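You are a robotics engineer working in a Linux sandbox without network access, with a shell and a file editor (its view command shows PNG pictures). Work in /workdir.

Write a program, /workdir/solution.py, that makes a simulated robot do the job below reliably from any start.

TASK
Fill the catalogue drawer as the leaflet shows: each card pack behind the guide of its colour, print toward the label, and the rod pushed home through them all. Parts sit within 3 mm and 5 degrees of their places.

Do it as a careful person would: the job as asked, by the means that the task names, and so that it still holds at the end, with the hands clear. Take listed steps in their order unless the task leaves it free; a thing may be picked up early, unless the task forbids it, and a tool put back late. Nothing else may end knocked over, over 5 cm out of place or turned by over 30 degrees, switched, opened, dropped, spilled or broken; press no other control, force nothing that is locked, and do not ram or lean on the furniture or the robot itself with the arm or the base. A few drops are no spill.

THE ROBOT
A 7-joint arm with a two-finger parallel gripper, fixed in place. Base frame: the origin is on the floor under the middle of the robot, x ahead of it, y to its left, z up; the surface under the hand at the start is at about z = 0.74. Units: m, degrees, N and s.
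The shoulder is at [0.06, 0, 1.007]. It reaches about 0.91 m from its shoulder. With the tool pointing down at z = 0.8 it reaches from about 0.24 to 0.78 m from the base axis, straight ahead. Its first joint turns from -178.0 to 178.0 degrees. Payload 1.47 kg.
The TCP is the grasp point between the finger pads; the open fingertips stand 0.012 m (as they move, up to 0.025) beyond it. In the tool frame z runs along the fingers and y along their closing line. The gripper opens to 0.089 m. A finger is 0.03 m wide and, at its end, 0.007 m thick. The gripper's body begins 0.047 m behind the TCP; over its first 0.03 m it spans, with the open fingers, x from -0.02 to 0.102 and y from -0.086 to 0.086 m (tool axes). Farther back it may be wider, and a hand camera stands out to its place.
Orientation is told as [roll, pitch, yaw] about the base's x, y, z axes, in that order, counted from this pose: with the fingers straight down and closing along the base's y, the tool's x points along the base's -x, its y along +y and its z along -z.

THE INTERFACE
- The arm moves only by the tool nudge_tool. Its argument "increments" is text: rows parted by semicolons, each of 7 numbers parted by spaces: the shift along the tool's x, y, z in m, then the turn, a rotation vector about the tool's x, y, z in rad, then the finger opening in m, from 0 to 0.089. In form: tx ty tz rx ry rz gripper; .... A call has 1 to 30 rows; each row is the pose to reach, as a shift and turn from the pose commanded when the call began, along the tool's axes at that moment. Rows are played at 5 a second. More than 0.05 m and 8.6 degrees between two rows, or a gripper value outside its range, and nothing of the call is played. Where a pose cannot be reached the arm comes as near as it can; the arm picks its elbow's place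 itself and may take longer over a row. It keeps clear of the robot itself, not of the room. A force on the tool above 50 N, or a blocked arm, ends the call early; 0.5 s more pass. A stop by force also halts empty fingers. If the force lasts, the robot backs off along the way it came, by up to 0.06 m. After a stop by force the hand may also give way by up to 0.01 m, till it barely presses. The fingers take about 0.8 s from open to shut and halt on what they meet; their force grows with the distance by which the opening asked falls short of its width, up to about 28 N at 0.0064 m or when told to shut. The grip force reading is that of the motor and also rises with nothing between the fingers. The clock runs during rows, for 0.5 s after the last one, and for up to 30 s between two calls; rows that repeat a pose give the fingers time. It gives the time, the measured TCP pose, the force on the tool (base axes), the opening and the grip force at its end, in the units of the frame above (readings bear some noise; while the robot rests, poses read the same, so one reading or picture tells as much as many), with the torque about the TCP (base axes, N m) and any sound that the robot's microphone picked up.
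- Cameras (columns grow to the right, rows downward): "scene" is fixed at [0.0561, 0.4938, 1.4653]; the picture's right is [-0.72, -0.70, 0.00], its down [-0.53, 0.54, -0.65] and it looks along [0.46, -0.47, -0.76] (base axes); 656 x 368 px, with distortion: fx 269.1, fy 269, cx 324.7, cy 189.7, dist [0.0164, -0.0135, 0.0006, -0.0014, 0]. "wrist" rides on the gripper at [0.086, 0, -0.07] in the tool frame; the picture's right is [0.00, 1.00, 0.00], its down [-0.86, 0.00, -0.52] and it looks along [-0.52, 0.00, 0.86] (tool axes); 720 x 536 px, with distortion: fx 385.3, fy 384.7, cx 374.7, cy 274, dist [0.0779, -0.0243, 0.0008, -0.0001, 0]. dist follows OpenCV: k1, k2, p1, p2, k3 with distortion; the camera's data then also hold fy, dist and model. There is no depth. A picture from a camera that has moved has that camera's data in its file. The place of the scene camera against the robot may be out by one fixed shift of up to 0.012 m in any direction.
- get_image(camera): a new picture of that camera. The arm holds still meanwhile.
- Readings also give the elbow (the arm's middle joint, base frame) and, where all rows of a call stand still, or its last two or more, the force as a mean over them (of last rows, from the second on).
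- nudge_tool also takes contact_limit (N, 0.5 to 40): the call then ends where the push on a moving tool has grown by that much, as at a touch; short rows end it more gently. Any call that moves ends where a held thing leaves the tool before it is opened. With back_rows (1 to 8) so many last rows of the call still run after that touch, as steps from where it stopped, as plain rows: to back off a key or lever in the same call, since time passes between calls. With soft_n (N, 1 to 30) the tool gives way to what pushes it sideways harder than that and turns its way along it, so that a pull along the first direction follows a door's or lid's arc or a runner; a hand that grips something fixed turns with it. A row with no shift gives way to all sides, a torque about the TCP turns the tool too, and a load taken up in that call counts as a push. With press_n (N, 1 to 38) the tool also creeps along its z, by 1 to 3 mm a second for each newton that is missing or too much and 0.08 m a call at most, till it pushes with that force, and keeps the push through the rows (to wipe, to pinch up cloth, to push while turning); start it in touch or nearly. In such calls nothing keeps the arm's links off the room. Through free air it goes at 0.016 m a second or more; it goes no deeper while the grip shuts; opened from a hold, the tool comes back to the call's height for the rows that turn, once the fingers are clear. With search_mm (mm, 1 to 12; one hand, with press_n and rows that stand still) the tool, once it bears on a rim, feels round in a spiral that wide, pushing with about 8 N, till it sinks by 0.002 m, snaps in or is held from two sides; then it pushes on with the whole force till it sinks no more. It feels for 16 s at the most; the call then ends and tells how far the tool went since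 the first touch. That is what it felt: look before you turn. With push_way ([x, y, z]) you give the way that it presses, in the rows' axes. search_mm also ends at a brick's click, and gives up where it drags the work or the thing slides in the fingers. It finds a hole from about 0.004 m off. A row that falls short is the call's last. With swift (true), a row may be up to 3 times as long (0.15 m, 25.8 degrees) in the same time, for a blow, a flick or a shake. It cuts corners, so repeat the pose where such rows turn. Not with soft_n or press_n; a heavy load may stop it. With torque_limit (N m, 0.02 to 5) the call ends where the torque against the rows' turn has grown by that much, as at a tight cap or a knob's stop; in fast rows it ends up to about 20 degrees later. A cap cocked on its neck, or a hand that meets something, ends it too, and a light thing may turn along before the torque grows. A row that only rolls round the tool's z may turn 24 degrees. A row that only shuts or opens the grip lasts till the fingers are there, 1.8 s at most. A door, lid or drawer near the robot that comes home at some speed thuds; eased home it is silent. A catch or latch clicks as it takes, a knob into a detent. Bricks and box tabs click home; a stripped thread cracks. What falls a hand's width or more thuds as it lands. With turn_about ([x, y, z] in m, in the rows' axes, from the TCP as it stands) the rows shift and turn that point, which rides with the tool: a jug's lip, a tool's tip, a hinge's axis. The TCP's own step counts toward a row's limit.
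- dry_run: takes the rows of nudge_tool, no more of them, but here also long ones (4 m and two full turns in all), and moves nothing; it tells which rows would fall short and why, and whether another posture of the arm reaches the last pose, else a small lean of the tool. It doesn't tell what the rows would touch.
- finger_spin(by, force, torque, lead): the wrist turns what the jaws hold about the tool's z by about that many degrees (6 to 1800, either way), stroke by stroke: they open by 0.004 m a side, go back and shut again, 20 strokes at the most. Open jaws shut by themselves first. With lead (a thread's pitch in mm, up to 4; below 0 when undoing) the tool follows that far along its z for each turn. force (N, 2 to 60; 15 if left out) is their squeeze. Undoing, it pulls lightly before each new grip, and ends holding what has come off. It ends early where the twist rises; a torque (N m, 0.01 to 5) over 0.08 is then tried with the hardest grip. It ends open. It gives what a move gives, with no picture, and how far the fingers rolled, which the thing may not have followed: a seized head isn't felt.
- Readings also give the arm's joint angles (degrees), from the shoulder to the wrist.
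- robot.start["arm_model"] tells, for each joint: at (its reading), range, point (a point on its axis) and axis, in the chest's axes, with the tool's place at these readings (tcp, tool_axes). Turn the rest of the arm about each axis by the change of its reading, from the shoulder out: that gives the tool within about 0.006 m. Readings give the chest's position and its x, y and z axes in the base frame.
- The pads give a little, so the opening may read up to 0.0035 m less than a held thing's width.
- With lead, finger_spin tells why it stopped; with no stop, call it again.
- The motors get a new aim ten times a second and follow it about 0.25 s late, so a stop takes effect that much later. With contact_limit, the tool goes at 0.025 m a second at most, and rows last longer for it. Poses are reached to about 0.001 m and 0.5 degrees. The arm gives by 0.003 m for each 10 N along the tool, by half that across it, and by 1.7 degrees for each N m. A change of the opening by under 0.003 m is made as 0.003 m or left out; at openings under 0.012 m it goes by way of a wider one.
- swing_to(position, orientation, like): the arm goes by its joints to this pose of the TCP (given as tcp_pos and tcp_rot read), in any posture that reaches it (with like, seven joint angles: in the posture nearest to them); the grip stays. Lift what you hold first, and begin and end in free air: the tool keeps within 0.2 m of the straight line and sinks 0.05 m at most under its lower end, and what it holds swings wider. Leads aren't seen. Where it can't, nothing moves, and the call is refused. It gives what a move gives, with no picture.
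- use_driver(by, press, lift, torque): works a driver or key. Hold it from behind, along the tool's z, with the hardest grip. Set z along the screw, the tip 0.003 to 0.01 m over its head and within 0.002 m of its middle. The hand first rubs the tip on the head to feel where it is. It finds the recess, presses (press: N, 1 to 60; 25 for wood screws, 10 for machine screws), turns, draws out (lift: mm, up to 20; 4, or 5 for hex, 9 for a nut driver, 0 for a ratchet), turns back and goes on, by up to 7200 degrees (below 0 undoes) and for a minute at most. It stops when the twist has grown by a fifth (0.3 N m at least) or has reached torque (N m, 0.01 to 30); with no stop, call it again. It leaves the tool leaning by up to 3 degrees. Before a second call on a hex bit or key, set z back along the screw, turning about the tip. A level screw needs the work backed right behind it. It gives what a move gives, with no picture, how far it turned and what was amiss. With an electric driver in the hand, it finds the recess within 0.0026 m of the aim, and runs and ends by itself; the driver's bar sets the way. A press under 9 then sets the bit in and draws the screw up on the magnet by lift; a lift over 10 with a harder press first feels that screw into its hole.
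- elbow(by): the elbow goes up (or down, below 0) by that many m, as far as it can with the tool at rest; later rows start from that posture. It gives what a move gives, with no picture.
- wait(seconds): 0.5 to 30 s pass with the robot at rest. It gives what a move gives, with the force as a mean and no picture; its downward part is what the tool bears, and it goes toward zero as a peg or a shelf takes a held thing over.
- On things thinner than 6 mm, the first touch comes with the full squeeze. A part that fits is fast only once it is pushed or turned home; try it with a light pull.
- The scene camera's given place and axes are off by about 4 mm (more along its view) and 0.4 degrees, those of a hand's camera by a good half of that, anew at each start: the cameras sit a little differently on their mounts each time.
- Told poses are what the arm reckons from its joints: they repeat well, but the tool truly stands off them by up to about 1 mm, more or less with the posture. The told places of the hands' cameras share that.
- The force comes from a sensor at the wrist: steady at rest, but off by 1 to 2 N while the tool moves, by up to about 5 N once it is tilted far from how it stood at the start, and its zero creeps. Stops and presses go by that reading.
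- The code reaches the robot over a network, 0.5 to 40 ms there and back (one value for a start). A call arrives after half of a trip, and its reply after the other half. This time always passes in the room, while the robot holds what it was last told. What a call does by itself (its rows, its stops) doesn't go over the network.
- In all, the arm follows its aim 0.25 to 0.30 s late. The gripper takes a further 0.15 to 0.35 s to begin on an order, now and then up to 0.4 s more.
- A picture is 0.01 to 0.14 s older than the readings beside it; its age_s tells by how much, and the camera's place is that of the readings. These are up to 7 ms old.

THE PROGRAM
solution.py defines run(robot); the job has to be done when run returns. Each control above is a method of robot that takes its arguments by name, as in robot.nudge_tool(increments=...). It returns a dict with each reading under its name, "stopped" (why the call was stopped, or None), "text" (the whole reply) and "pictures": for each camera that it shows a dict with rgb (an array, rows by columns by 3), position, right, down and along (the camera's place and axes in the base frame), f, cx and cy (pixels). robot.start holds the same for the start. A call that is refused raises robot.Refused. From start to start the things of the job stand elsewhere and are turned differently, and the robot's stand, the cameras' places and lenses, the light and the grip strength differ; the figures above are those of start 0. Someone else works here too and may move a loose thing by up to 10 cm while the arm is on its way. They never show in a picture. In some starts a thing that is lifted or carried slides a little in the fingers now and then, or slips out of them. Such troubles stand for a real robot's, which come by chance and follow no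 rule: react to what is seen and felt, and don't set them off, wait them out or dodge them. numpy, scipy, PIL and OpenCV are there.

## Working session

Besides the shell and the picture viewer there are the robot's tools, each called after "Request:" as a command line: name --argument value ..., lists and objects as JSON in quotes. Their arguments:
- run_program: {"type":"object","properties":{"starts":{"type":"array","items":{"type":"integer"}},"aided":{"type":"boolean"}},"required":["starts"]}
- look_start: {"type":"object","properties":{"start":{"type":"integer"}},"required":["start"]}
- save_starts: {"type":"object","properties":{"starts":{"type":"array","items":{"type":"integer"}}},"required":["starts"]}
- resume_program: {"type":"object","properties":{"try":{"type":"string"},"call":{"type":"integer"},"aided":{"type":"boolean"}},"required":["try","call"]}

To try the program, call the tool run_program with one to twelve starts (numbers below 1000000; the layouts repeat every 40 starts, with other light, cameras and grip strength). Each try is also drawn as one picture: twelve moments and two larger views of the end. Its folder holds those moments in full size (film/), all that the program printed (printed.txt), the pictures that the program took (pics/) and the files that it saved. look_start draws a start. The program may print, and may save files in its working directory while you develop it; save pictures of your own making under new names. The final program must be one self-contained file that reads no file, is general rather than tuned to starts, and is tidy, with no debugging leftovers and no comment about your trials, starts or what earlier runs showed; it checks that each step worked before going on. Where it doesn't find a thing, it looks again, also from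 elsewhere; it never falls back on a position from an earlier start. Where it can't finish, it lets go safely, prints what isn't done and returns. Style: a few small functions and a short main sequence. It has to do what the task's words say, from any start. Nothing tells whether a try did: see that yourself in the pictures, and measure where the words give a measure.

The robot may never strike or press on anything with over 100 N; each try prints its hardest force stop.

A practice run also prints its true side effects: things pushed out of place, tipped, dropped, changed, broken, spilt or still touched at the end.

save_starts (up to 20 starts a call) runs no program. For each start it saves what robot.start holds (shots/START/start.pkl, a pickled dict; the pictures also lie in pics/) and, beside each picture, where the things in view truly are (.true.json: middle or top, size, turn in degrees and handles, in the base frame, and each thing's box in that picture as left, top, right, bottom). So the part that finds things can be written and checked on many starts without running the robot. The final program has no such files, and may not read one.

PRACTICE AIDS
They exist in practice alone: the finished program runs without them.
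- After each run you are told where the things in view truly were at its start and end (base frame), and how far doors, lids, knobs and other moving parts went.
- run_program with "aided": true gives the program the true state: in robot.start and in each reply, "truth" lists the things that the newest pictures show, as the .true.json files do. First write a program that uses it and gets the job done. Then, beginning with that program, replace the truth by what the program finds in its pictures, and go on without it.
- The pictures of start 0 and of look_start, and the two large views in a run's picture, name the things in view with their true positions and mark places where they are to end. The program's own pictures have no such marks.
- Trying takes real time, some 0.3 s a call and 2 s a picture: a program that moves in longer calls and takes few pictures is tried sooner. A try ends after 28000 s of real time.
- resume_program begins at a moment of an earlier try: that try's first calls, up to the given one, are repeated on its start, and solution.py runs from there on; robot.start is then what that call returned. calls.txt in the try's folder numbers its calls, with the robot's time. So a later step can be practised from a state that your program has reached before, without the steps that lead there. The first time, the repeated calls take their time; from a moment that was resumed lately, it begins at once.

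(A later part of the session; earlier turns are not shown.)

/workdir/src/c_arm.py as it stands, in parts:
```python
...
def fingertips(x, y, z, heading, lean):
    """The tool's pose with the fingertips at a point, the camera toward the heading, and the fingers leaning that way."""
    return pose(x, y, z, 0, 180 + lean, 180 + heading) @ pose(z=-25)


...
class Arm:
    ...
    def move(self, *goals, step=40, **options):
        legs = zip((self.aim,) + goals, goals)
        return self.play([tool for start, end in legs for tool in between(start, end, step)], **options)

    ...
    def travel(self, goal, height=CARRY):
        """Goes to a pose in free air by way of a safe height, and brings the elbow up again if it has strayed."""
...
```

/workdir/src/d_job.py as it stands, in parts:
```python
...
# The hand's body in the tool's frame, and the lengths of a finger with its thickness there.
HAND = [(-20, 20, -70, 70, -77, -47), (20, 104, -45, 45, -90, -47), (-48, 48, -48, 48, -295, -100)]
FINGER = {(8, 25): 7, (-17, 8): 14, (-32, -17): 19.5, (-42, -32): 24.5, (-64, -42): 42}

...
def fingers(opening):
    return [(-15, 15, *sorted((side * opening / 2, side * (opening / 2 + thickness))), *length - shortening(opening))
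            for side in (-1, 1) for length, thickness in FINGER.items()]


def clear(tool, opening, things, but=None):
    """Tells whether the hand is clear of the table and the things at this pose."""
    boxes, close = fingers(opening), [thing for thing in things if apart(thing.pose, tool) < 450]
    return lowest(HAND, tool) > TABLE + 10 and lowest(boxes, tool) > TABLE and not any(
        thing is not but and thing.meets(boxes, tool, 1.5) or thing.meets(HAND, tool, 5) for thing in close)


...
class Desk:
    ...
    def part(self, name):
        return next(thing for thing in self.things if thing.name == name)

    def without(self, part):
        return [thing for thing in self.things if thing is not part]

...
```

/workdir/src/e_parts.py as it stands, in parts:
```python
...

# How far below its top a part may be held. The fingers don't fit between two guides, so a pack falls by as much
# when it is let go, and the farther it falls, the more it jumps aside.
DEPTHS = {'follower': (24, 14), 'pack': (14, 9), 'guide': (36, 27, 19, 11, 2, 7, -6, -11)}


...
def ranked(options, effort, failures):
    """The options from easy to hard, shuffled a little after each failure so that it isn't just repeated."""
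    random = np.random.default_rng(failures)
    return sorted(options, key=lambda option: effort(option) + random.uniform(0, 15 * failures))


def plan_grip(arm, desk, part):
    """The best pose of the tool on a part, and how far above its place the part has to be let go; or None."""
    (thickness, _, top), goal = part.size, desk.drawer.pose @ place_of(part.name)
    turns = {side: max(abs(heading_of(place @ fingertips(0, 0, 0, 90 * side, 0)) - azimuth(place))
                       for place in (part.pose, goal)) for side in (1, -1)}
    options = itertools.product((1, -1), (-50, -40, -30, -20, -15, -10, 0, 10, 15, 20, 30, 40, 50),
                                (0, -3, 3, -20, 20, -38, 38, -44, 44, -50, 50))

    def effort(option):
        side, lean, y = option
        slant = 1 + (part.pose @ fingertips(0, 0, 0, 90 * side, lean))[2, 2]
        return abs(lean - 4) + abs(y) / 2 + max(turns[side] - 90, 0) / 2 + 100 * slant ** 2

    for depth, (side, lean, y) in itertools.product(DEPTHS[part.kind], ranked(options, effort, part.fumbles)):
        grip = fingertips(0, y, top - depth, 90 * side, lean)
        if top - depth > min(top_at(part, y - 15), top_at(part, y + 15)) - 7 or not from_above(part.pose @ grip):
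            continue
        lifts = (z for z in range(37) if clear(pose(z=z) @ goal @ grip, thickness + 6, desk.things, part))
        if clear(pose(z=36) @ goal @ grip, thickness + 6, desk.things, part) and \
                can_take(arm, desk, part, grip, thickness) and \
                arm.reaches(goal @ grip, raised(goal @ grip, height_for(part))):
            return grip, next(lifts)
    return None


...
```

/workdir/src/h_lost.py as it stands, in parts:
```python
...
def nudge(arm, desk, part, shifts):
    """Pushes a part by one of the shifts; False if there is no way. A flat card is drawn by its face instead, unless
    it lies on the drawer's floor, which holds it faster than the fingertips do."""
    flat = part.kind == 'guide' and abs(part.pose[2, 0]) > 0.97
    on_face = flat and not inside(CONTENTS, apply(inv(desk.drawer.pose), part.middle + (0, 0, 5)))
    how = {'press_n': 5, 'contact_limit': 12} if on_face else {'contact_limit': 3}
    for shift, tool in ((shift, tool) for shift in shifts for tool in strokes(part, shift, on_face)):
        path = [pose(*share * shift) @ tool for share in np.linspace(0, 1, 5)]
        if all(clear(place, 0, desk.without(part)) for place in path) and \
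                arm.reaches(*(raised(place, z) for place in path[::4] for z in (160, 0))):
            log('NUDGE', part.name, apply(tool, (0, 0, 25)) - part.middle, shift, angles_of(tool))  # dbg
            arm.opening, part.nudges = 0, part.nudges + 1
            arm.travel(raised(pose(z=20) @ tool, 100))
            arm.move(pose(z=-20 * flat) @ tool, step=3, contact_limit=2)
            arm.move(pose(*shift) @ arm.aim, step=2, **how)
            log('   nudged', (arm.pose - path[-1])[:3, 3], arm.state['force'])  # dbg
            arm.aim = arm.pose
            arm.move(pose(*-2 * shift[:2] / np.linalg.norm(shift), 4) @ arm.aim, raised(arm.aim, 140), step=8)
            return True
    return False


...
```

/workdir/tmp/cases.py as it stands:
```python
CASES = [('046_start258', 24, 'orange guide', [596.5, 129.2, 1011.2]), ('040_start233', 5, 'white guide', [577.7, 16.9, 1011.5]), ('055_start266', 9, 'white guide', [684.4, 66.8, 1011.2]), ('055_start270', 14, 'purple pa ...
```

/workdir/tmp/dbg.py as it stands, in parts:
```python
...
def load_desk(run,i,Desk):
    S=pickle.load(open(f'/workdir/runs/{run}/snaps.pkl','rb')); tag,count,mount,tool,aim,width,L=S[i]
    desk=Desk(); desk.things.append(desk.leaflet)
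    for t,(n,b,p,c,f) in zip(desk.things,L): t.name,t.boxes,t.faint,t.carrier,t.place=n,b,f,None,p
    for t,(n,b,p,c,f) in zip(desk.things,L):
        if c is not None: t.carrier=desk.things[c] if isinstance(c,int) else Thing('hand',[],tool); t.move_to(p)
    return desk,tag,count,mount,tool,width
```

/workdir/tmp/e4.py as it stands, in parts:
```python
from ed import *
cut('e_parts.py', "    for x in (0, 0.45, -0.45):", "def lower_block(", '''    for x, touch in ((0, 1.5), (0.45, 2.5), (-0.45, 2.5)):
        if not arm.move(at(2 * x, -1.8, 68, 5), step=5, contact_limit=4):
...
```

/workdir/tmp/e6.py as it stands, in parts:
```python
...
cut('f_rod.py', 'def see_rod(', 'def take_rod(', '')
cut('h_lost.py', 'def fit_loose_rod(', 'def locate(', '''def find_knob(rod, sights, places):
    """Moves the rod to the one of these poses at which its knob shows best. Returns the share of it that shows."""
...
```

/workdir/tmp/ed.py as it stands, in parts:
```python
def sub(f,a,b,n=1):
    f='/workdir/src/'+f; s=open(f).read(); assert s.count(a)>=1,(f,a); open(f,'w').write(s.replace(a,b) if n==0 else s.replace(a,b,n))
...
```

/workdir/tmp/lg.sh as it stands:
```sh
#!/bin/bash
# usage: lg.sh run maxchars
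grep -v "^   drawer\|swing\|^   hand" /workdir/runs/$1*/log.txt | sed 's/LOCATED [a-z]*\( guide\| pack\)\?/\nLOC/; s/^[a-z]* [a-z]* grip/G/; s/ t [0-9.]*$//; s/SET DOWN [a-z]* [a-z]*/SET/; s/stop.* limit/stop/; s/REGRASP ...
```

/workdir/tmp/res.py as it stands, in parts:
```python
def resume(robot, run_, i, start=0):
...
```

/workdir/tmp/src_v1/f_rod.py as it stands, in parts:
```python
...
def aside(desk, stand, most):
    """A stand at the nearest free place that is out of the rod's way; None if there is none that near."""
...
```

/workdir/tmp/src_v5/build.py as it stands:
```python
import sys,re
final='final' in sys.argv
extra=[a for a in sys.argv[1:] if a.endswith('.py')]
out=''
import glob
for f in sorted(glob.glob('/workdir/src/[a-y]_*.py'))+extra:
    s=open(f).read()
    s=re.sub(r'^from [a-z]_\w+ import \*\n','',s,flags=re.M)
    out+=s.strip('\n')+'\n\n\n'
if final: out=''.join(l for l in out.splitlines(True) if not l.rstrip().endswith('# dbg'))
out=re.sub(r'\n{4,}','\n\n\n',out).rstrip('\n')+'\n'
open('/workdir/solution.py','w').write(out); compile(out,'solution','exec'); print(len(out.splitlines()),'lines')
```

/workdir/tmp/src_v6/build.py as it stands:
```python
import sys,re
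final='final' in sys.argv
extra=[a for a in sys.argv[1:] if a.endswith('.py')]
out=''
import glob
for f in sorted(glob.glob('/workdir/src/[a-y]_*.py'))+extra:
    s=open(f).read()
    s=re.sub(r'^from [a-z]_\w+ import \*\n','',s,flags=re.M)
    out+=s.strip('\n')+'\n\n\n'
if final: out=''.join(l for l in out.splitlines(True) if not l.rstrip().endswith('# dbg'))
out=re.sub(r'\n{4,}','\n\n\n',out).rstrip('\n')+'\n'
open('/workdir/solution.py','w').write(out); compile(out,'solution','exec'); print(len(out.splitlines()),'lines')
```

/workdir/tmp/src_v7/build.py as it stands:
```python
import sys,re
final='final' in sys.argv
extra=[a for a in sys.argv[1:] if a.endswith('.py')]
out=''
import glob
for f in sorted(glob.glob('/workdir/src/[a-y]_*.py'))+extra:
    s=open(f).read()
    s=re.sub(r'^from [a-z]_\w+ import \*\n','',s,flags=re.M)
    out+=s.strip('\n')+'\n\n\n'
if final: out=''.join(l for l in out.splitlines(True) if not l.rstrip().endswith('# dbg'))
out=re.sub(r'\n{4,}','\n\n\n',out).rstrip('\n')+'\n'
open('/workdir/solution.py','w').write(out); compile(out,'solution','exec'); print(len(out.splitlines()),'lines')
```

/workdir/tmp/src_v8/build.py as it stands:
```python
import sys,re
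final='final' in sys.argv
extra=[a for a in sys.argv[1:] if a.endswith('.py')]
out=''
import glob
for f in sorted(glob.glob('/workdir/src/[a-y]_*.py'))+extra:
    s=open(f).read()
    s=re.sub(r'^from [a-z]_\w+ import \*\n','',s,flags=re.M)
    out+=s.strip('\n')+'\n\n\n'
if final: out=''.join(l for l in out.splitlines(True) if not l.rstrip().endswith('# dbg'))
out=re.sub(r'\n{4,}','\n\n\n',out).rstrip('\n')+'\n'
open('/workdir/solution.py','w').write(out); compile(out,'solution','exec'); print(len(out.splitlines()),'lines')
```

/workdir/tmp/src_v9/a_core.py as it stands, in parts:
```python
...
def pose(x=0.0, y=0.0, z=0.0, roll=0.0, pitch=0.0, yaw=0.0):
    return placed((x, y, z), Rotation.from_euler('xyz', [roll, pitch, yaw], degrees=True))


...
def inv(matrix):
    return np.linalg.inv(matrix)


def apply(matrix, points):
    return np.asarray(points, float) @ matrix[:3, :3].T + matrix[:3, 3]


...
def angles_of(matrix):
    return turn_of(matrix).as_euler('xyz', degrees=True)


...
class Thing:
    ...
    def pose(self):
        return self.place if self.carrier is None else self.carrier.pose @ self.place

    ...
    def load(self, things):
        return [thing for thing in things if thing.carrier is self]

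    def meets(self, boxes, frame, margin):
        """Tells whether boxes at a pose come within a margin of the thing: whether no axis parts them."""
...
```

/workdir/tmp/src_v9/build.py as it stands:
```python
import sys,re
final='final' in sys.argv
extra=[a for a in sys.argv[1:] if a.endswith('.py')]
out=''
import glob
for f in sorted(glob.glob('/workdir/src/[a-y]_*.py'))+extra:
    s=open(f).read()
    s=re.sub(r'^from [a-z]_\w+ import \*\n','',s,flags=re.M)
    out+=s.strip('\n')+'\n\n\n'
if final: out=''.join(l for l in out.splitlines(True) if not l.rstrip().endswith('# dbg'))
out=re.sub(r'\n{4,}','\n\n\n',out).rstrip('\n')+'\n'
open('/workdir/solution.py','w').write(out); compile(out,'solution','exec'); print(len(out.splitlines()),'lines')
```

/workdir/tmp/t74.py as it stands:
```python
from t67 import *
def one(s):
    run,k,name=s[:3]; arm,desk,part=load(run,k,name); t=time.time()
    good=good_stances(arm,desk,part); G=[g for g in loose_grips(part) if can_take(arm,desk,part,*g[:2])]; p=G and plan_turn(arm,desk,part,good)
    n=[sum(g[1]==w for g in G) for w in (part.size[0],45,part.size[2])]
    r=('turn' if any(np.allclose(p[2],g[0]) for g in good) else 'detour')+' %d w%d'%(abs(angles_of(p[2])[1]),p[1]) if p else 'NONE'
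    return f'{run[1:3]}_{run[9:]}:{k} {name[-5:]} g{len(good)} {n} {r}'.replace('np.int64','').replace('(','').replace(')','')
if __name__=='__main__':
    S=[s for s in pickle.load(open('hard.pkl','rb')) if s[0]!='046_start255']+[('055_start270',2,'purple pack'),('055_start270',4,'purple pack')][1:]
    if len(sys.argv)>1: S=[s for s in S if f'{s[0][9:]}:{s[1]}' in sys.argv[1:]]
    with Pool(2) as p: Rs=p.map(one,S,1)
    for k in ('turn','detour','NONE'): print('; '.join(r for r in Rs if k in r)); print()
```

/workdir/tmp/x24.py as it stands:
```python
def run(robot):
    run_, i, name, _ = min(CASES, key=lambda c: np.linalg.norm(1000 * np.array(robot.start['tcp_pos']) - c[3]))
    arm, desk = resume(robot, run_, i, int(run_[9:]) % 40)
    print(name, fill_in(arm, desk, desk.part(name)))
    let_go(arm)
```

View /workdir/runs/063_start258/film.png

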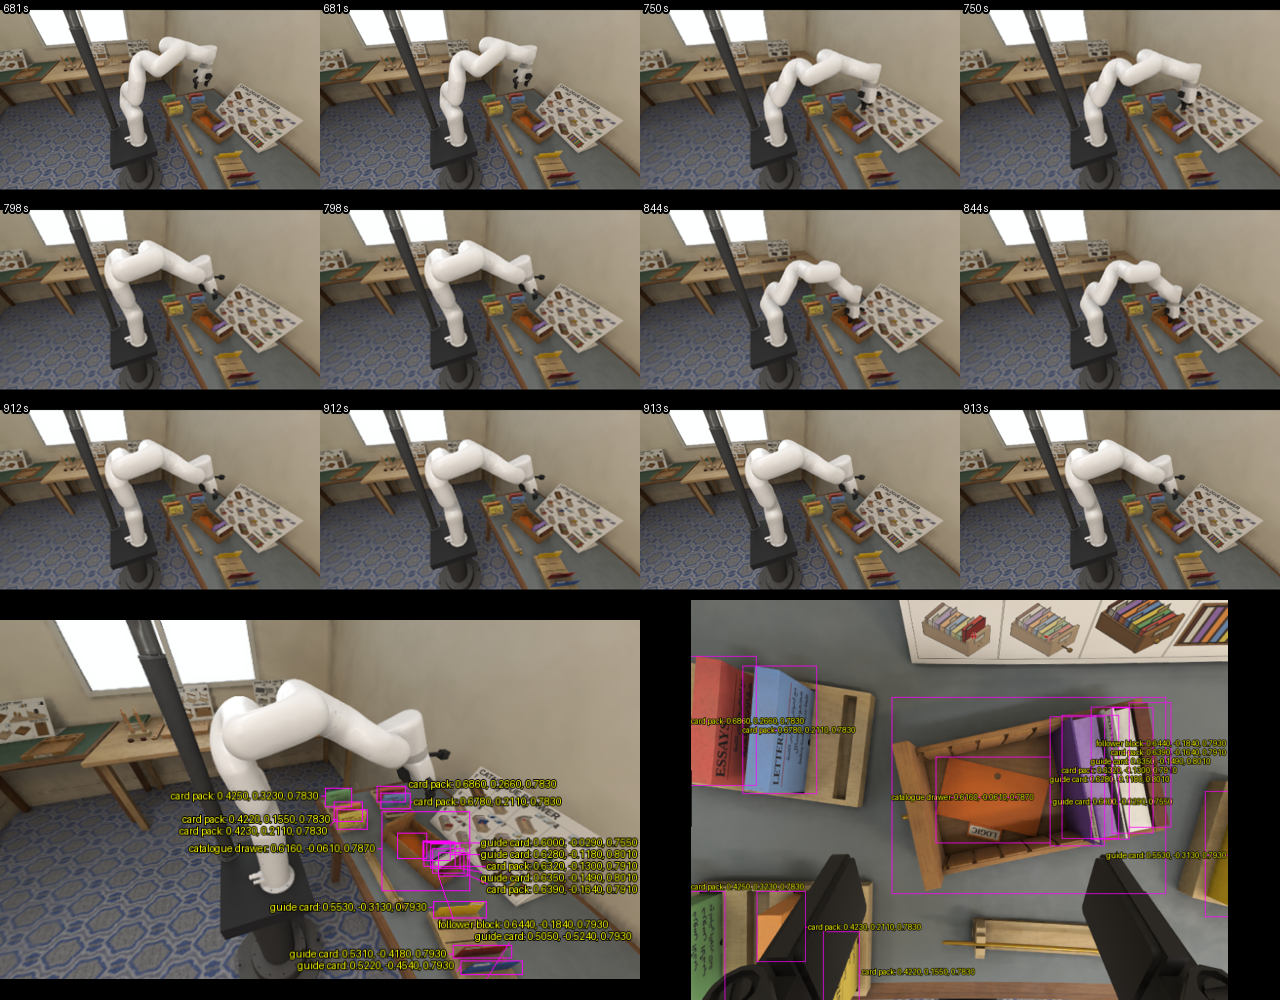

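```bash
cd /workdir/tmp && cat > t80.py <<'E'
from dbg import *
from h_lost import *
S=pickle.load(open('/workdir/runs/063_start258/snaps.pkl','rb')); print([s[0] for s in S])
desk,*_=load_desk('063_start258',0,Desk); p=desk.part('orange guide')
R=pose(0,0,0,168,0,-3.5); tip=p.middle+(50.7,-46.8,5+2.8); tool=pose(*tip)@R@pose(z=-25)
D=inv(desk.drawer.pose); print('tip in drawer',apply(D,tip),angles_of(D@tool),'card',apply(D,p.middle))
for t in desk.things:
  for nm,bs in [('f%d'%i,[b]) for i,b in enumerate(fingers(0))]+[('h%d'%i,[b]) for i,b in enumerate(HAND)]:
    m=next((m for m in np.arange(0,12,.5) if t.meets(bs,tool,m)),None)
    if m is not None: print(t.name,nm,m)
E
python t80.py; sed -n 75,150p ../src/a_core.py
```

```text
['located', 'located', 'located']
tip in drawer [-25.55 -39.12  22.8 ] [ 168.      0.   -105.77] card [30.95  0.47 15.  ]
drawer f0 7.5
drawer f1 4.0
drawer f2 2.5
drawer f3 7.5
drawer f5 9.0
drawer f6 8.0
drawer f7 8.0
purple guide f9 8.5
white guide h0 7.0
orange guide f0 7.0
orange guide f5 8.0
purple pack f9 9.5
    return np.degrees(np.arctan2(matrix[1, 0], matrix[0, 0]))


def wrap(angle):
    return (angle + 180) % 360 - 180


def azimuth(matrix):
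    return np.degrees(np.arctan2(matrix[1, 3], matrix[0, 3]))


def turn_of(matrix):
    return Rotation.from_matrix(matrix[:3, :3])


def angles_of(matrix):
    return turn_of(matrix).as_euler('xyz', degrees=True)


def apart(first, second):
    return np.linalg.norm((first - second)[:3, 3])


def lattice(xs, ys, zs):
    return np.stack(np.meshgrid(xs, ys, zs, indexing='ij'), -1).astype(float)


def cloud(xs, ys, zs):
    return lattice(xs, ys, zs).reshape(-1, 3)


def inside(boxes, points):
    boxes, points = np.asarray(boxes, float), points[..., None, :]
    return ((points > boxes[:, ::2]) & (points < boxes[:, 1::2])).all(-1).any(-1)


def lowest(boxes, frame):
    return frame[2, 3] + (np.reshape(boxes, (-1, 3, 2)) * frame[2, :3, None]).min(2).sum(1).min()


def ranges(boxes, eye, rays):
    """After how many of its lengths each ray from the eye enters one of the boxes."""
    boxes, rays = np.asarray(boxes, float), rays[..., None, :] + 1e-9
    low, high = (boxes[:, ::2] + 0.05 - eye) / rays, (boxes[:, 1::2] - 0.05 - eye) / rays
    enter, leave = np.minimum(low, high).max(-1), np.maximum(low, high).min(-1)
    return np.where((enter < leave) & (leave > 0), enter, np.inf).min(-1)


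def outline(boxes, step=3.0):
    """Points along the outer edges of a body made of boxes, and the direction of the edge at each."""
    points, directions = [], []
    for box in np.reshape(boxes, (-1, 3, 2)).astype(float):
        for a, b, c in ((0, 1, 2), (1, 2, 0), (2, 0, 1)):
            count = int((box[a, 1] - box[a, 0]) / step)
            edge = np.zeros((2, 2, count, 3))
            edge[..., a] = np.linspace(*box[a], 2 * count + 1)[1::2]
            edge[..., b], edge[..., c] = box[b][:, None, None], box[c][:, None]
            edge, axes = edge.reshape(-1, 3), np.eye(3)
            filled = sum(inside(boxes, edge + 0.2 * (i * axes[b] + j * axes[c])) for i in (-1, 1) for j in (-1, 1))
            points.append(edge[filled == 1])
            directions.append(np.tile(axes[a], (len(points[-1]), 1)))
    return np.vstack(points), np.vstack(directions)


class Thing:
    """A rigid thing: its boxes, and its pose on the table or on the thing that carries it."""

    def __init__(self, name, boxes, place, carrier=None, faint=()):
        self.name, self.boxes, self.place, self.carrier, self.faint = name, boxes, place, carrier, faint
        self.colour, self.misses, self.fumbles, self.nudges = None, 0, 0, 0

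    @property
    def kind(self):
        return self.name.split()[-1]

    @property
```

```bash
cd /workdir/src && cat > /tmp/e.py <<'E'
from ed import *
sub('h_lost.py',"if all(clear(place, 0, desk.without(part)) for place in path)","if all(clear(place, 6, desk.without(part)) for place in path)")
sub('e_parts.py',"""    for depth, (side, lean, y) in itertools.product(DEPTHS[part.kind], ranked(options, effort, part.fumbles)):
""","""    for (depth, most), (side, lean, y) in itertools.product(HOLDS[part.kind], ranked(options, effort, part.fumbles)):
""")
sub('e_parts.py',"""        lifts = (z for z in range(37) if clear(pose(z=z) @ goal @ grip, thickness + 6, desk.things, part))
        if clear(pose(z=36) @ goal @ grip""","""        lifts = (z for z in itertools.count() if clear(pose(z=z) @ goal @ grip, thickness + 6, desk.things, part))
        if clear(pose(z=most) @ goal @ grip""")
sub('e_parts.py',"""# How far below its top a part may be held. The fingers don't fit between two guides, so a pack falls by as much
# when it is let go, and the farther it falls, the more it jumps aside.
DEPTHS = {'follower': (24, 14), 'pack': (14, 9), 'guide': (36, 27, 19, 11, 2, 7, -6, -11)}
""","""# How far below its top a part may be held, and how far over its place it may then be let go. The fingers don't fit
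# between two guides, so a pack has to fall the last bit, and the farther it falls, the more it jumps aside.
HOLDS = {'follower': [(24, 20), (14, 36)], 'pack': [(14, 21), (9, 21), (9, 36)],
         'guide': [(depth, 36) for depth in (36, 27, 19, 11, 2, 7, -6, -11)]}
""")
E
PYTHONPATH=/workdir/tmp python /tmp/e.py; grep -n DEPTHS *.py ../tmp/t74.py ../tmp/t67.py; cd ../tmp; (time python lay.py $(seq 0 19) > l1.txt) 2>&1 | grep real & (python lay.py $(seq 20 39) > l2.txt); wait; cat l1.txt l2.txt | cut -c1-150
```

```text
real	2m59.495s
0 (0, 0, 0) 0.1  lean 0 lift 21
1 ('drawer', 0, 0, 2, 10) (0, 0, 15) 0.3  lean 10 lift 19
2 ('drawer', 0, -10, -18, 10) (0, 0, 0) 0.4  lean 20 lift 35
3 ('drawer', -30, 20, 0, 10) (0, 0, 30) 1.3  lean 15 lift 20
4 ('drawer', 0, 0, 12, 10) (0, 0, 0) 0.2  lean 0 lift 21
5 (0, 0, 15) 0.1  lean 10 lift 19
6 ('drawer', 0, 0, 20, 10) (0, 0, 0) 0.3  lean 10 lift 21
7 ('drawer', 0, 0, 14, 5) (0, 0, 15) 0.3  lean 20 lift 35
8 ('drawer', 0, 0, 12, 10) (0, 0, 0) 0.2  lean 0 lift 21
9 ('drawer', 0, 0, 14, 10) (0, 0, 0) 0.2  lean 0 lift 21
10 (0, 0, 0) 0.1  lean 20 lift 21
11 ('drawer', 0, 0, 12, 10) ('guide ', -10, -10, -16, 14) (0, 0, 30) 24.0  lean 30 lift 21
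12 ('drawer', 0, 0, 4, 10) (0, 0, 0) 0.1  lean 0 lift 21
13 (0, 0, 15) 0.1  lean 0 lift 21
14 ('drawer', -30, 20, -6, 7) (0, 0, 30) 18.5  lean 15 lift 20
15 ('drawer', 0, 0, 24, 10) (0, 0, 0) 0.4  lean 30 lift 28
16 ('drawer', 0, 0, -18, 9) ('guide ', 0, 0, -6, 20) (0, 0, 30) 14.5  lean 30 lift 21
17 (0, 0, 15) 0.1  lean 10 lift 19
18 ('drawer', -10, 10, 22, 10) ('guide ', -30, -30, -22, 19) (0, 0, 0) 96.3  lean 10 lift 19
19 ('drawer', 0, 0, 4, 10) (20, 0, 0) 0.3  lean 10 lift 19
20 ('drawer', 0, 0, 6, 10) (0, 0, 15) 0.2  lean 0 lift 21
21 ('drawer', 0, 0, 4, 10) (0, 0, 15) 0.3  lean 15 lift 19
22 ('drawer', 0, 0, 8, 10) (0, 0, 0) 0.2  lean 10 lift 19
23 ('drawer', 0, 0, 20, 10) (0, 0, 0) 0.3  lean 0 lift 21
24 ('drawer', 0, 0, 8, 10) (0, 0, 0) 0.2  lean 10 lift 19
25 ('drawer', 0, 0, 6, 10) (0, 0, 0) 0.2  lean 0 lift 21
26 ('drawer', -30, 20, 2, 5) ('guide ', 30, -30, 0, 7) (0, 0, 30) 17.2  lean 10 lift 19
27 (0, 0, 0) 0.1  lean 0 lift 21
28 (0, 0, 15) 0.1  lean 0 lift 21
29 ('pack s', -10, 30, 0, 15) (0, 0, 0) 1.4  lean 0 lift 21
30 (0, 0, 15) 0.1  lean 10 lift 19
31 ('drawer', 0, 0, 6, 10) (0, 0, 0) 0.2  lean 0 lift 21
32 ('drawer', 0, 0, 20, 10) (0, 0, 30) 0.5  lean 15 lift 20
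33 (0, 0, 15) 0.1  lean 20 lift 23
34 (0, 0, 0) 0.1  lean 0 lift 21
35 ('drawer', 0, 0, -22, 10) (0, 0, 0) 0.4  lean 0 lift 21
36 ('drawer', 0, 0, 4, 10) (0, 0, 0) 0.1  lean 10 lift 19
37 (0, 0, 15) 0.2  lean 20 lift 21
38 (0, 0, 15) 0.2  lean 20 lift 35
39 ('drawer', 0, -10, -26, 10) (0, 0, 0) 0.7  lean 10 lift 19
```

```bash
cd /workdir/src && sed -i "s/'pack': \[(14, 21), (9, 21), (9, 36)\]/'pack': [(14, 21), (9, 21), (9, 28), (9, 36)]/" e_parts.py && python build.py ../tmp/res.py ../tmp/cases.py ../tmp/x24.py && cd ../tmp && python lay.py 2 7 38
```

```text
1758 lines
2 ('drawer', 0, -10, -18, 10) (0, 0, 0) 0.5  lean 30 lift 28
7 ('drawer', 0, 0, 14, 5) (0, 0, 15) 0.3  lean 30 lift 28
38 (0, 0, 15) 0.2  lean 30 lift 28
```

Request:
resume_program --try "046_start258" --call 317

```text
start 258: the program ran to its end; ended at 914 s after 59 calls; force stops 0; side effects: none; picture: runs/064_start258/film.png
truly, at the start (base frame, m): catalogue drawer middle [0.624, -0.064, 0.787], turned 79.0 degrees; guide card middle [0.564, -0.443, 0.793], turned -81.0 degrees; card pack middle [0.686, 0.267, 0.783], turned -98.0 degrees; guide card middle [0.58, -0.55, 0.793], turned -81.0 degrees; card pack middle [0.425, 0.323, 0.783], turned -91.0 degrees; guide card middle [0.548, -0.336, 0.793], turned -81.0 degrees; card pack middle [0.422, 0.155, 0.783], turned -91.0 degrees; guide card middle [0.569, -0.479, 0.793], turned -81.0 degrees; card pack middle [0.678, 0.211, 0.783], turned -98.0 degrees; guide card middle [0.553, -0.372, 0.793], turned -81.0 degrees; card pack middle [0.423, 0.211, 0.783], turned -91.0 degrees; guide card middle [0.574, -0.514, 0.793], turned -81.0 degrees; card pack middle [0.694, 0.322, 0.783], turned -98.0 degrees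; guide card middle [0.558, -0.408, 0.793], turned -81.0 degrees; card pack middle [0.424, 0.267, 0.783], turned -91.0 degrees; follower block middle [0.67, 0.156, 0.785], turned -98.0 degrees
truly, at the end (base frame, m): catalogue drawer middle [0.616, -0.061, 0.787], turned 102.0 degrees; guide card middle [0.531, -0.418, 0.793], turned -103.0 degrees; card pack middle [0.686, 0.266, 0.783], turned -98.0 degrees; guide card middle [0.505, -0.524, 0.793], turned -103.0 degrees; card pack middle [0.425, 0.323, 0.783], turned -91.0 degrees; guide card middle [0.553, -0.313, 0.793], turned -104.0 degrees; card pack middle [0.422, 0.155, 0.783], turned -91.0 degrees; guide card middle [0.522, -0.454, 0.793], turned -103.0 degrees; card pack middle [0.678, 0.211, 0.783], turned -98.0 degrees; guide card middle [0.6, -0.029, 0.755], turned 103.0 degrees; card pack middle [0.423, 0.211, 0.783], turned -91.0 degrees; guide card middle [0.628, -0.118, 0.801], turned 102.0 degrees; card pack middle [0.632, -0.13, 0.791], turned 102.0 degrees; guide card middle [0.635, -0.149, 0.801], turned 102.0 degrees; card pack middle [0.639, -0.164, 0.791], turned 103.0 degrees; follower block middle [0.644, -0.184, 0.793], turned 103.0 degrees
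resumed located [0.2 0.  0. ]
orange guide False
```

```bash
cd /workdir && tmp/lg.sh 064 2500
```

```text
|LOC 0.99 0.48 [646 -39 755] [-167 90 0]|NUDGE orange guide [50 -46 5] [-33 30 0] [168 0 11]| stop [-0.1 0.4 -10] [0.3, 0.9, 0.0]| nudged [-0.6 -0.1 2.5] [0.6, 0.7, -0.1]
LOC 0.99 0.47 [646 -39 755] [-167 90 0]|NUDGE orange guide [50 -46 5] [-33 30 0] [168 0 -3.5]| stop [-0.6 -0 -10] [0.5, 1.0, 0.4]| nudged [-0.7 -0.1 2.5] [0.5, 1.0, -0.1]
LOC 0.99 0.47 [647 -39 755] [-167 90 0]|WAIT orange guide|
```

```bash
cd /workdir && ls runs/064_start258/film runs/064_start258/pics | head -40; python -c "
import cv2,glob
for f in sorted(glob.glob('runs/064_start258/film/*'))[:2]: print(f,cv2.imread(f).shape)"; ls tmp/*.py | tr '\n' ' '; cat tmp/x23.py 2>/dev/null | head -40
```

```text
runs/064_start258/film:
00_681s.png
01_681s.png
02_750s.png
03_750s.png
04_798s.png
05_798s.png
06_840s.png
07_840s.png
08_913s.png
09_913s.png
10_914s.png
11_914s.png

runs/064_start258/pics:
361_wrist.json
361_wrist.png
365_wrist.json
365_wrist.png
368_wrist.json
368_wrist.png
371_wrist.json
371_wrist.png
374_wrist.json
374_wrist.png
377_wrist.json
377_wrist.png
386_wrist.json
386_wrist.png
389_wrist.json
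389_wrist.png
392_wrist.json
392_wrist.png
395_wrist.json
395_wrist.png
399_wrist.json
399_wrist.png
409_wrist.json
409_wrist.png
412_wrist.json
runs/064_start258/film/00_681s.png (400, 640, 3)
runs/064_start258/film/01_681s.png (400, 640, 3)
tmp/ba.py tmp/cases.py tmp/cfg.py tmp/cfg2.py tmp/col.py tmp/cv.py tmp/data.py tmp/dbg.py tmp/drops.py tmp/e1.py tmp/e2.py tmp/e3.py tmp/e4.py tmp/e5.py tmp/e6.py tmp/ed.py tmp/ev.py tmp/fv.py tmp/kin.py tmp/last.py tmp/lay.py tmp/lib0.py tmp/loc.py tmp/lv.py tmp/m1.py tmp/meas.py tmp/mkcases.py tmp/mkset.py tmp/mont.py tmp/mp.py tmp/placed.py tmp/placed2.py tmp/r64.py tmp/r65.py tmp/reach.py tmp/res.py tmp/show.py tmp/snapio.py tmp/stress.py tmp/sv.py tmp/t1.py tmp/t10.py tmp/t11.py tmp/t12.py tmp/t13.py tmp/t14.py tmp/t15.py tmp/t16.py tmp/t2.py tmp/t20.py tmp/t21.py tmp/t22.py tmp/t23.py tmp/t24.py tmp/t25.py tmp/t26.py tmp/t27.py tmp/t28.py tmp/t29.py tmp/t3.py tmp/t30.py tmp/t31.py tmp/t32.py tmp/t33.py tmp/t34.py tmp/t35.py tmp/t36.py tmp/t37.py tmp/t38.py tmp/t39.py tmp/t4.py tmp/t40.py tmp/t41.py tmp/t42.py tmp/t43.py tmp/t44.py tmp/t45.py tmp/t46.py tmp/t5.py tmp/t50.py tmp/t51.py tmp/t52.py tmp/t53.py tmp/t54.py tmp/t55.py tmp/t56.py tmp/t6.py tmp/t60.py tmp/t61.py tmp/t62.py tmp/t63.py tmp/t64.py tmp/t65.py tmp/t66.py tmp/t67.py tmp/t68.py tmp/t69.py tmp/t7.py tmp/t70.py tmp/t71.py tmp/t72.py tmp/t73.py tmp/t74.py tmp/t75.py tmp/t8.py tmp/t80.py tmp/t9.py tmp/tab.py tmp/tol.py tmp/x1.py tmp/x10.py tmp/x11.py tmp/x12.py tmp/x13.py tmp/x14.py tmp/x2.py tmp/x20.py tmp/x21.py tmp/x22.py tmp/x23.py tmp/x24.py tmp/x25.py tmp/x3.py tmp/x4.py tmp/x5.py tmp/x6.py tmp/x7.py tmp/x8.py tmp/x9.py tmp/z1.py tmp/z2.py tmp/z3.py tmp/z4.py tmp/z5.py tmp/z6.py def run(robot):
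    arm, desk = resume(robot, RUN, SNAP, int(RUN[9:]) % 40)
    part = desk.part('purple pack'); part.carrier = arm; arm.held = arm.width
    res = {s: [] for s in STYLES}; rng = np.random.default_rng(1)
    arm.travel(desk.drawer.pose @ pose(25, 0, 72) @ inv(part.place))
    def cycle(k, h, steps):
        home = desk.drawer.pose @ pose(25, 0, 14); r = rng.normal(0, 0.3)
        at = lambda z, x=0, y=0: pose(z=z) @ home @ pose(x, y, roll=r) @ inv(part.place)
        valid = True
        try:
            arm.move(at(max(h, 8) + 10, 0.5), at(h + 1), step=4, contact_limit=6)
            valid = abs((inv(home) @ part.pose)[2, 3] - h) < 3
        except Dropped:
            valid, steps = False, (10,); print('slip', end=' ')
        before = inv(home) @ part.pose
        for s in steps: arm.opening = 24 + s; arm.held = 0; arm.play([arm.aim] * 3)
        w = arm.width
        part.carrier, part.place = None, home
        arm.move(raised(arm.aim, 125), step=15); arm.opening = 89
        arm.travel(pose(*45 * desk.drawer.pose[:3, 0]) @ raised(arm.aim, CARRY))
        view = arm.picture(); best_fit(desk.drawer, [view], desk.things)
        home = part.place = desk.drawer.pose @ pose(25, 0, 14)
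        q = best_fit(part, [view], desk.things, (8, 8, 0, 0, 0, 4))
        after = inv(home) @ part.pose
        if q < 0.7: return f'lost {q} {h} {steps}'
        if valid: res[h, steps].append((after[0, 3], after[1, 3], yaw_of(after), w))
        nh = STYLES[(k + 1) % len(STYLES)][0]
        grip = fingertips(0, 0, 75 - (nh - 3 if nh else 27), 90, 0); arm.opening = 34
        arm.move(backed(part.pose @ grip, 40))
        if not (arm.move(part.pose @ grip, step=5, contact_limit=5) and arm.take(part, grip, 24)): return 'fumbled'
    for n, (k, s) in itertools.product(range(COUNT), enumerate(STYLES)):
        if why := cycle(k, *s):
            print(n, why); break
    for s, v in res.items():
        if v: v = np.array(v); print(s, 'mean', *v.mean(0).round(2), 'sd', *v.std(0).round(2), *np.sort(v[:, 0]).round(1))
    let_go(arm)
```

```bash
cd /workdir && cat tmp/x25.py; grep -l "" runs/06[0-2]*/printed.txt runs/05[6-9]*/printed.txt | while read f; do echo $f; head -c 600 $f; done
```

```text
def run(robot):
    run_, i, name, _ = CASES[0]
    arm, desk = resume(robot, run_, i, int(run_[9:]) % 40)
    for opening, z in ((85, 17), (85, 25), (89, 17), (80, 17), (0, 17)):
        at = lambda y, z=z: desk.drawer.pose @ fingertips(-10, y, z, 0, 0) @ pose(z=shortening(opening))
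        arm.opening = opening; arm.travel(at(0, 110)); ok = arm.move(at(0), step=4, contact_limit=2); ys = []
        for side in (1, -1):
            if opening == 0: arm.move(at(side * 30), step=4, contact_limit=1.5)
            arm.move(at(side * (20 if opening else 55)), step=1, contact_limit=1.5); ys.append((inv(desk.drawer.pose) @ arm.pose)[1, 3]); arm.move(at(0), step=3)
        print(opening, z, ok, np.round(ys, 1), 'thickness', round(63.5 - (ys[0] - ys[1]) / 2 - arm.width / 2, 1))
        arm.move(at(0, 110), step=10)
runs/060_start258/printed.txt
resumed located [0.2 0.  0. ]
orange guide False
runs/061_start258/printed.txt
resumed located [0.2 0.  0. ]
85 17 False [1.4 0.1] thickness 20.5
85 25 True [ 7.8 -6.6] thickness 13.9
89 17 False [ 2.  -0.3] thickness 18.0
80 17 True [ 3.7 -2. ] thickness 20.7
0 17 True [ 44.1 -43.4] thickness 19.8
runs/062_start258/printed.txt
resumed located [0.2 0.  0. ]
orange guide False
runs/056_start266/printed.txt
resumed located [0.2 0.2 0.2]
white guide False
runs/057_start233/printed.txt
resumed located [0.2 0.1 0. ]
white guide True
runs/058_start258/printed.txt
resumed located [0.2 0.1 0. ]
orange guide False
runs/059_start209/printed.txt
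resumed located [0.1 0.1 0.2]
orange guide True
```

```bash
cd /workdir && cat > tmp/x26.py <<'E'
def run(robot):
    run_, i, name, _ = CASES[0]
    arm, desk = resume(robot, run_, i, int(run_[9:]) % 40)
    for opening, ds in ((0, (12, 16, 19, 22, 26, 32, 40, 50, 60, 70, 78, 84)), (34, (26, 40, 50, 60, 70, 78, 84)), (81, (66, 72, 78, 84))):
        out = []
        for d in ds:
            at = lambda z: desk.drawer.pose @ fingertips(108 - d, -25, z, -90, 0)
            arm.opening = opening; arm.travel(at(100), 100); arm.move(at(19), step=4, contact_limit=2)
            out.append((d, round((inv(desk.drawer.pose) @ arm.pose)[2, 3] - 94, 1)))
        print(opening, *(f'{d}:{z}' for d, z in out))
    arm.move(at(120), step=10)
E
cd src && python build.py ../tmp/res.py ../tmp/cases.py ../tmp/x26.py
```

```text
1764 lines
```

Request:
resume_program --try "046_start258" --call 317

```text
start 258: the program ran to its end; ended at 832 s after 70 calls; force stops 0; side effects: none; picture: runs/065_start258/film.png
truly, at the start (base frame, m): catalogue drawer middle [0.624, -0.064, 0.787], turned 79.0 degrees; guide card middle [0.564, -0.443, 0.793], turned -81.0 degrees; card pack middle [0.686, 0.267, 0.783], turned -98.0 degrees; guide card middle [0.58, -0.55, 0.793], turned -81.0 degrees; card pack middle [0.425, 0.323, 0.783], turned -91.0 degrees; guide card middle [0.548, -0.336, 0.793], turned -81.0 degrees; card pack middle [0.422, 0.155, 0.783], turned -91.0 degrees; guide card middle [0.569, -0.479, 0.793], turned -81.0 degrees; card pack middle [0.678, 0.211, 0.783], turned -98.0 degrees; guide card middle [0.553, -0.372, 0.793], turned -81.0 degrees; card pack middle [0.423, 0.211, 0.783], turned -91.0 degrees; guide card middle [0.574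, -0.514, 0.793], turned -81.0 degrees; card pack middle [0.694, 0.322, 0.783], turned -98.0 degrees; guide card middle [0.558, -0.408, 0.793], turned -81.0 degrees; card pack middle [0.424, 0.267, 0.783], turned -91.0 degrees; follower block middle [0.67, 0.156, 0.785], turned -98.0 degrees
truly, at the end (base frame, m): catalogue drawer middle [0.616, -0.061, 0.787], turned 102.0 degrees; guide card middle [0.531, -0.418, 0.793], turned -103.0 degrees; card pack middle [0.686, 0.266, 0.783], turned -98.0 degrees; guide card middle [0.505, -0.524, 0.793], turned -103.0 degrees; card pack middle [0.425, 0.323, 0.783], turned -91.0 degrees; guide card middle [0.553, -0.313, 0.793], turned -104.0 degrees; card pack middle [0.422, 0.155, 0.783], turned -91.0 degrees; guide card middle [0.522, -0.454, 0.793], turned -103.0 degrees; card pack middle [0.678, 0.211, 0.783], turned -98.0 degrees; guide card middle [0.6, -0.029, 0.755], turned 103.0 degrees; card pack middle [0.423, 0.211, 0.783], turned -91.0 degrees; guide card middle [0.628, -0.118, 0.801], turned 102.0 degrees; card pack middle [0.632, -0.13, 0.791], turned 102.0 degrees; guide card middle [0.635, -0.149, 0.801], turned 102.0 degrees; card pack middle [0.639, -0.164, 0.791], turned 103.0 degrees; follower block middle [0.644, -0.184, 0.793], turned 103.0 degrees
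resumed located [0.2 0.  0. ]
0 12:16.6 16:-20.1 19:-22.2 22:-25.1 26:-29.7 32:-31.9 40:-33.6 50:-37.9 60:-50.4 70:-50.8 78:-50.6 84:-49.9
34 26:17.1 40:-26.1 50:-34.0 60:-39.9 70:-49.2 78:-49.6 84:-49.7
81 66:-36.4 72:-45.4 78:-49.9 84:-49.8
```

```bash
cd /workdir/src && cat > /tmp/e.py <<'E'
from ed import *
sub('d_job.py',"HAND = [(-20, 20, -70, 70, -77, -47),","HAND = [(-18, 20, -83, 83, -77, -52),")
sub('d_job.py',"FINGER = {(8, 25): 7, (-17, 8): 14, (-32, -17): 19.5, (-42, -32): 24.5, (-64, -42): 42}","FINGER = {(17, 25): 7, (-19, 17): 14, (-25, -19): 19.5, (-32, -25): 26, (-50, -32): 45}")
E
PYTHONPATH=/workdir/tmp python /tmp/e.py; cd ../tmp; cat l1.txt l2.txt > l0.txt; (time python lay.py $(seq 0 19) > l1.txt) 2>&1 | grep real & (python lay.py $(seq 20 39) > l2.txt); wait; cat l1.txt l2.txt | diff l0.txt - | grep '^[<>]' | sort -k2n -s | cut -c1-150; cat ../src/f_rod.py | head -60
```

```text
real	2m56.311s
< 0 (0, 0, 0) 0.1  lean 0 lift 21
> 0 (0, 15, 0) 0.1  lean 0 lift 21
< 2 ('drawer', 0, -10, -18, 10) (0, 0, 0) 0.4  lean 20 lift 35
> 2 ('drawer', 0, -10, -18, 10) (0, 0, 0) 0.5  lean 30 lift 28
< 3 ('drawer', -30, 20, 0, 10) (0, 0, 30) 1.3  lean 15 lift 20
> 3 ('drawer', -30, 20, 0, 10) (0, 0, 30) 1.0  lean 15 lift 20
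< 4 ('drawer', 0, 0, 12, 10) (0, 0, 0) 0.2  lean 0 lift 21
> 4 ('drawer', 0, 0, 14, 10) (0, 0, 0) 0.3  lean 0 lift 21
< 7 ('drawer', 0, 0, 14, 5) (0, 0, 15) 0.3  lean 20 lift 35
> 7 ('drawer', 0, 0, 14, 5) (0, 0, 15) 0.3  lean 30 lift 28
< 10 (0, 0, 0) 0.1  lean 20 lift 21
> 10 (0, 15, 0) 0.1  lean 20 lift 21
< 11 ('drawer', 0, 0, 12, 10) ('guide ', -10, -10, -16, 14) (0, 0, 30) 24.0  lean 30 lift 21
> 11 ('drawer', 0, 0, 12, 10) ('guide ', -10, -10, -16, 4) (0, 0, 30) 22.2  lean 30 lift 21
< 12 ('drawer', 0, 0, 4, 10) (0, 0, 0) 0.1  lean 0 lift 21
> 12 ('drawer', 0, 0, 6, 10) (0, 0, 0) 0.2  lean 0 lift 21
< 14 ('drawer', -30, 20, -6, 7) (0, 0, 30) 18.5  lean 15 lift 20
> 14 ('drawer', -30, 20, -6, 7) (0, 0, 30) 17.9  lean 15 lift 20
< 15 ('drawer', 0, 0, 24, 10) (0, 0, 0) 0.4  lean 30 lift 28
> 15 ('drawer', 0, 0, 24, 10) (0, 0, 0) 0.5  lean 30 lift 28
< 16 ('drawer', 0, 0, -18, 9) ('guide ', 0, 0, -6, 20) (0, 0, 30) 14.5  lean 30 lift 21
> 16 ('drawer', 0, 0, -18, 9) ('guide ', 0, 0, -6, 7) (0, 0, 30) 14.5  lean 30 lift 21
< 18 ('drawer', -10, 10, 22, 10) ('guide ', -30, -30, -22, 19) (0, 0, 0) 96.3  lean 10 lift 19
> 18 ('drawer', -10, 10, 22, 10) ('guide ', -30, -30, -22, 6) (0, 0, 0) 94.9  lean 10 lift 19
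< 20 ('drawer', 0, 0, 6, 10) (0, 0, 15) 0.2  lean 0 lift 21
> 20 ('drawer', 0, 0, 6, 10) (0, 15, 15) 0.2  lean 0 lift 21
< 21 ('drawer', 0, 0, 4, 10) (0, 0, 15) 0.3  lean 15 lift 19
> 21 ('drawer', 0, 0, 4, 10) (0, 0, 15) 0.2  lean 15 lift 19
< 25 ('drawer', 0, 0, 6, 10) (0, 0, 0) 0.2  lean 0 lift 21
> 25 ('drawer', 0, 0, 8, 10) (0, 0, 0) 0.2  lean 0 lift 21
< 26 ('drawer', -30, 20, 2, 5) ('guide ', 30, -30, 0, 7) (0, 0, 30) 17.2  lean 10 lift 19
> 26 ('drawer', -30, 20, 2, 5) ('guide ', 30, -30, 0, 1) (0, 0, 30) 14.8  lean 10 lift 19
< 29 ('pack s', -10, 30, 0, 15) (0, 0, 0) 1.4  lean 0 lift 21
> 29 ('drawer', 0, -10, 2, 10) ('pack s', -10, 30, 2, 15) (0, 0, 0) 4.3  lean 0 lift 21
< 32 ('drawer', 0, 0, 20, 10) (0, 0, 30) 0.5  lean 15 lift 20
> 32 ('drawer', 0, 0, 20, 10) (0, 15, 30) 0.5  lean 15 lift 20
< 33 (0, 0, 15) 0.1  lean 20 lift 23
> 33 (0, 15, 15) 0.1  lean 20 lift 23
< 36 ('drawer', 0, 0, 4, 10) (0, 0, 0) 0.1  lean 10 lift 19
> 36 ('drawer', 0, 0, 4, 10) (0, 15, 0) 0.2  lean 10 lift 19
< 37 (0, 0, 15) 0.2  lean 20 lift 21
> 37 (0, 0, 15) 0.1  lean 20 lift 21
< 38 (0, 0, 15) 0.2  lean 20 lift 35
> 38 (0, 0, 15) 0.1  lean 30 lift 28
from e_parts import *


# ---------------------------------------------------------------- the rod

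ROLLS = (0, 15, -15, 30, -30)
ON_REST = pose(4, 0, 32)


def rod_place(depth):
    """The rod's pose in the drawer's frame, with its tip that deep in the hole."""
    return pose(398 - depth, 0, 24)


def rod_grip(roll, lean):
    return pose(roll=roll) @ fingertips(-70, 0, -10, 0, lean)


def rod_push(depth, roll, lean):
    """The tool's pose in the drawer's frame, with the shut fingers at the knob."""
    z, lean = (np.interp(depth, (130, 240), ends) for ends in ((-10, -7), (lean, -15)))
    return rod_place(depth) @ pose(roll=roll) @ fingertips(35.5, 0, z, 0, lean)


def plan_rod(arm, desk, yielding=(), give=32):
    """The hand's lean on the rod, and its roll about it to take it and to put it in; None if there is no way.

    The drawer is taken as filled, the stands as empty, and the yielding ones as shifted out of the way."""
    drawer = desk.drawer.pose
    stands = [Thing('stand', stand.boxes + np.array([1, -1, 1, -1, 0, 0]) * give * (stand in yielding), stand.pose)
              for stand in desk.stands]
    if any(thing.meets([(130, 440, -12, 12, 16, 16)], drawer, 9) for thing in (desk.rest, desk.leaflet, *stands)):
        return None
    things = [Thing('drawer', desk.drawer.solid + CONTENTS, drawer), desk.rest, desk.leaflet, *stands]

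    def works(*tools):
        return all(clear(tool, 20, things) for tool in tools) and arm.reaches(raised(tools[0], 130), *tools)

    for lean, roll in itertools.product((0, 20), ROLLS):
        if works(*(drawer @ rod_place(depth) @ rod_grip(roll, lean) for depth in (-25, 70, 150 - lean)),
                 drawer @ rod_push(135 - lean, roll, lean), drawer @ rod_push(272, roll, lean)):
            for first_roll in ROLLS:
                if works(desk.rod.pose @ rod_grip(first_roll, lean)):
                    return lean, first_roll, roll
    return None


def take_rod(arm, rod, grip, opening=20):
    """Takes the rod and lifts it a little. Returns False if the hand doesn't get hold of it."""
    tool = rod.pose @ grip
    arm.opening = opening
    arm.travel(raised(pose(z=35) @ tool, 130), 130)
    arm.move(backed(tool, 35), step=10)
    if arm.move(tool, step=5, contact_limit=5) and arm.take(rod, grip, 4.8):
        arm.move(pose(z=30) @ arm.aim, step=8)
        return True
    rod.fumbles += 1
    arm.grip(opening)
    return False
```

```bash
cd /workdir/src && sed -i 's/clear(place, 6, desk.without(part))/clear(place, 2, desk.without(part))/' h_lost.py && python build.py ../tmp/res.py ../tmp/cases.py ../tmp/x24.py
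```

```text
1758 lines
```

Request:
resume_program --try "046_start258" --call 317

```text
start 258: the program ran to its end; ended at 749 s after 18 calls; force stops 0; side effects: none; picture: runs/066_start258/film.png
truly, at the start (base frame, m): catalogue drawer middle [0.624, -0.064, 0.787], turned 79.0 degrees; guide card middle [0.564, -0.443, 0.793], turned -81.0 degrees; card pack middle [0.686, 0.267, 0.783], turned -98.0 degrees; guide card middle [0.58, -0.55, 0.793], turned -81.0 degrees; card pack middle [0.425, 0.323, 0.783], turned -91.0 degrees; guide card middle [0.548, -0.336, 0.793], turned -81.0 degrees; card pack middle [0.422, 0.155, 0.783], turned -91.0 degrees; guide card middle [0.569, -0.479, 0.793], turned -81.0 degrees; card pack middle [0.678, 0.211, 0.783], turned -98.0 degrees; guide card middle [0.553, -0.372, 0.793], turned -81.0 degrees; card pack middle [0.423, 0.211, 0.783], turned -91.0 degrees; guide card middle [0.574, -0.514, 0.793], turned -81.0 degrees; card pack middle [0.694, 0.322, 0.783], turned -98.0 degrees; guide card middle [0.558, -0.408, 0.793], turned -81.0 degrees; card pack middle [0.424, 0.267, 0.783], turned -91.0 degrees; follower block middle [0.67, 0.156, 0.785], turned -98.0 degrees
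truly, at the end (base frame, m): catalogue drawer middle [0.616, -0.061, 0.787], turned 102.0 degrees; guide card middle [0.531, -0.418, 0.793], turned -103.0 degrees; card pack middle [0.686, 0.266, 0.783], turned -98.0 degrees; guide card middle [0.505, -0.524, 0.793], turned -103.0 degrees; card pack middle [0.425, 0.323, 0.783], turned -91.0 degrees; guide card middle [0.553, -0.313, 0.793], turned -104.0 degrees; card pack middle [0.422, 0.155, 0.783], turned -91.0 degrees; guide card middle [0.522, -0.454, 0.793], turned -103.0 degrees; card pack middle [0.678, 0.211, 0.783], turned -98.0 degrees; guide card middle [0.6, -0.029, 0.755], turned 104.0 degrees; card pack middle [0.423, 0.211, 0.783], turned -91.0 degrees; guide card middle [0.628, -0.118, 0.801], turned 102.0 degrees; card pack middle [0.632, -0.13, 0.791], turned 102.0 degrees; guide card middle [0.635, -0.149, 0.801], turned 102.0 degrees; card pack middle [0.639, -0.164, 0.791], turned 103.0 degrees; follower block middle [0.644, -0.184, 0.793], turned 103.0 degrees
resumed located [0.2 0.  0. ]
orange guide False
```

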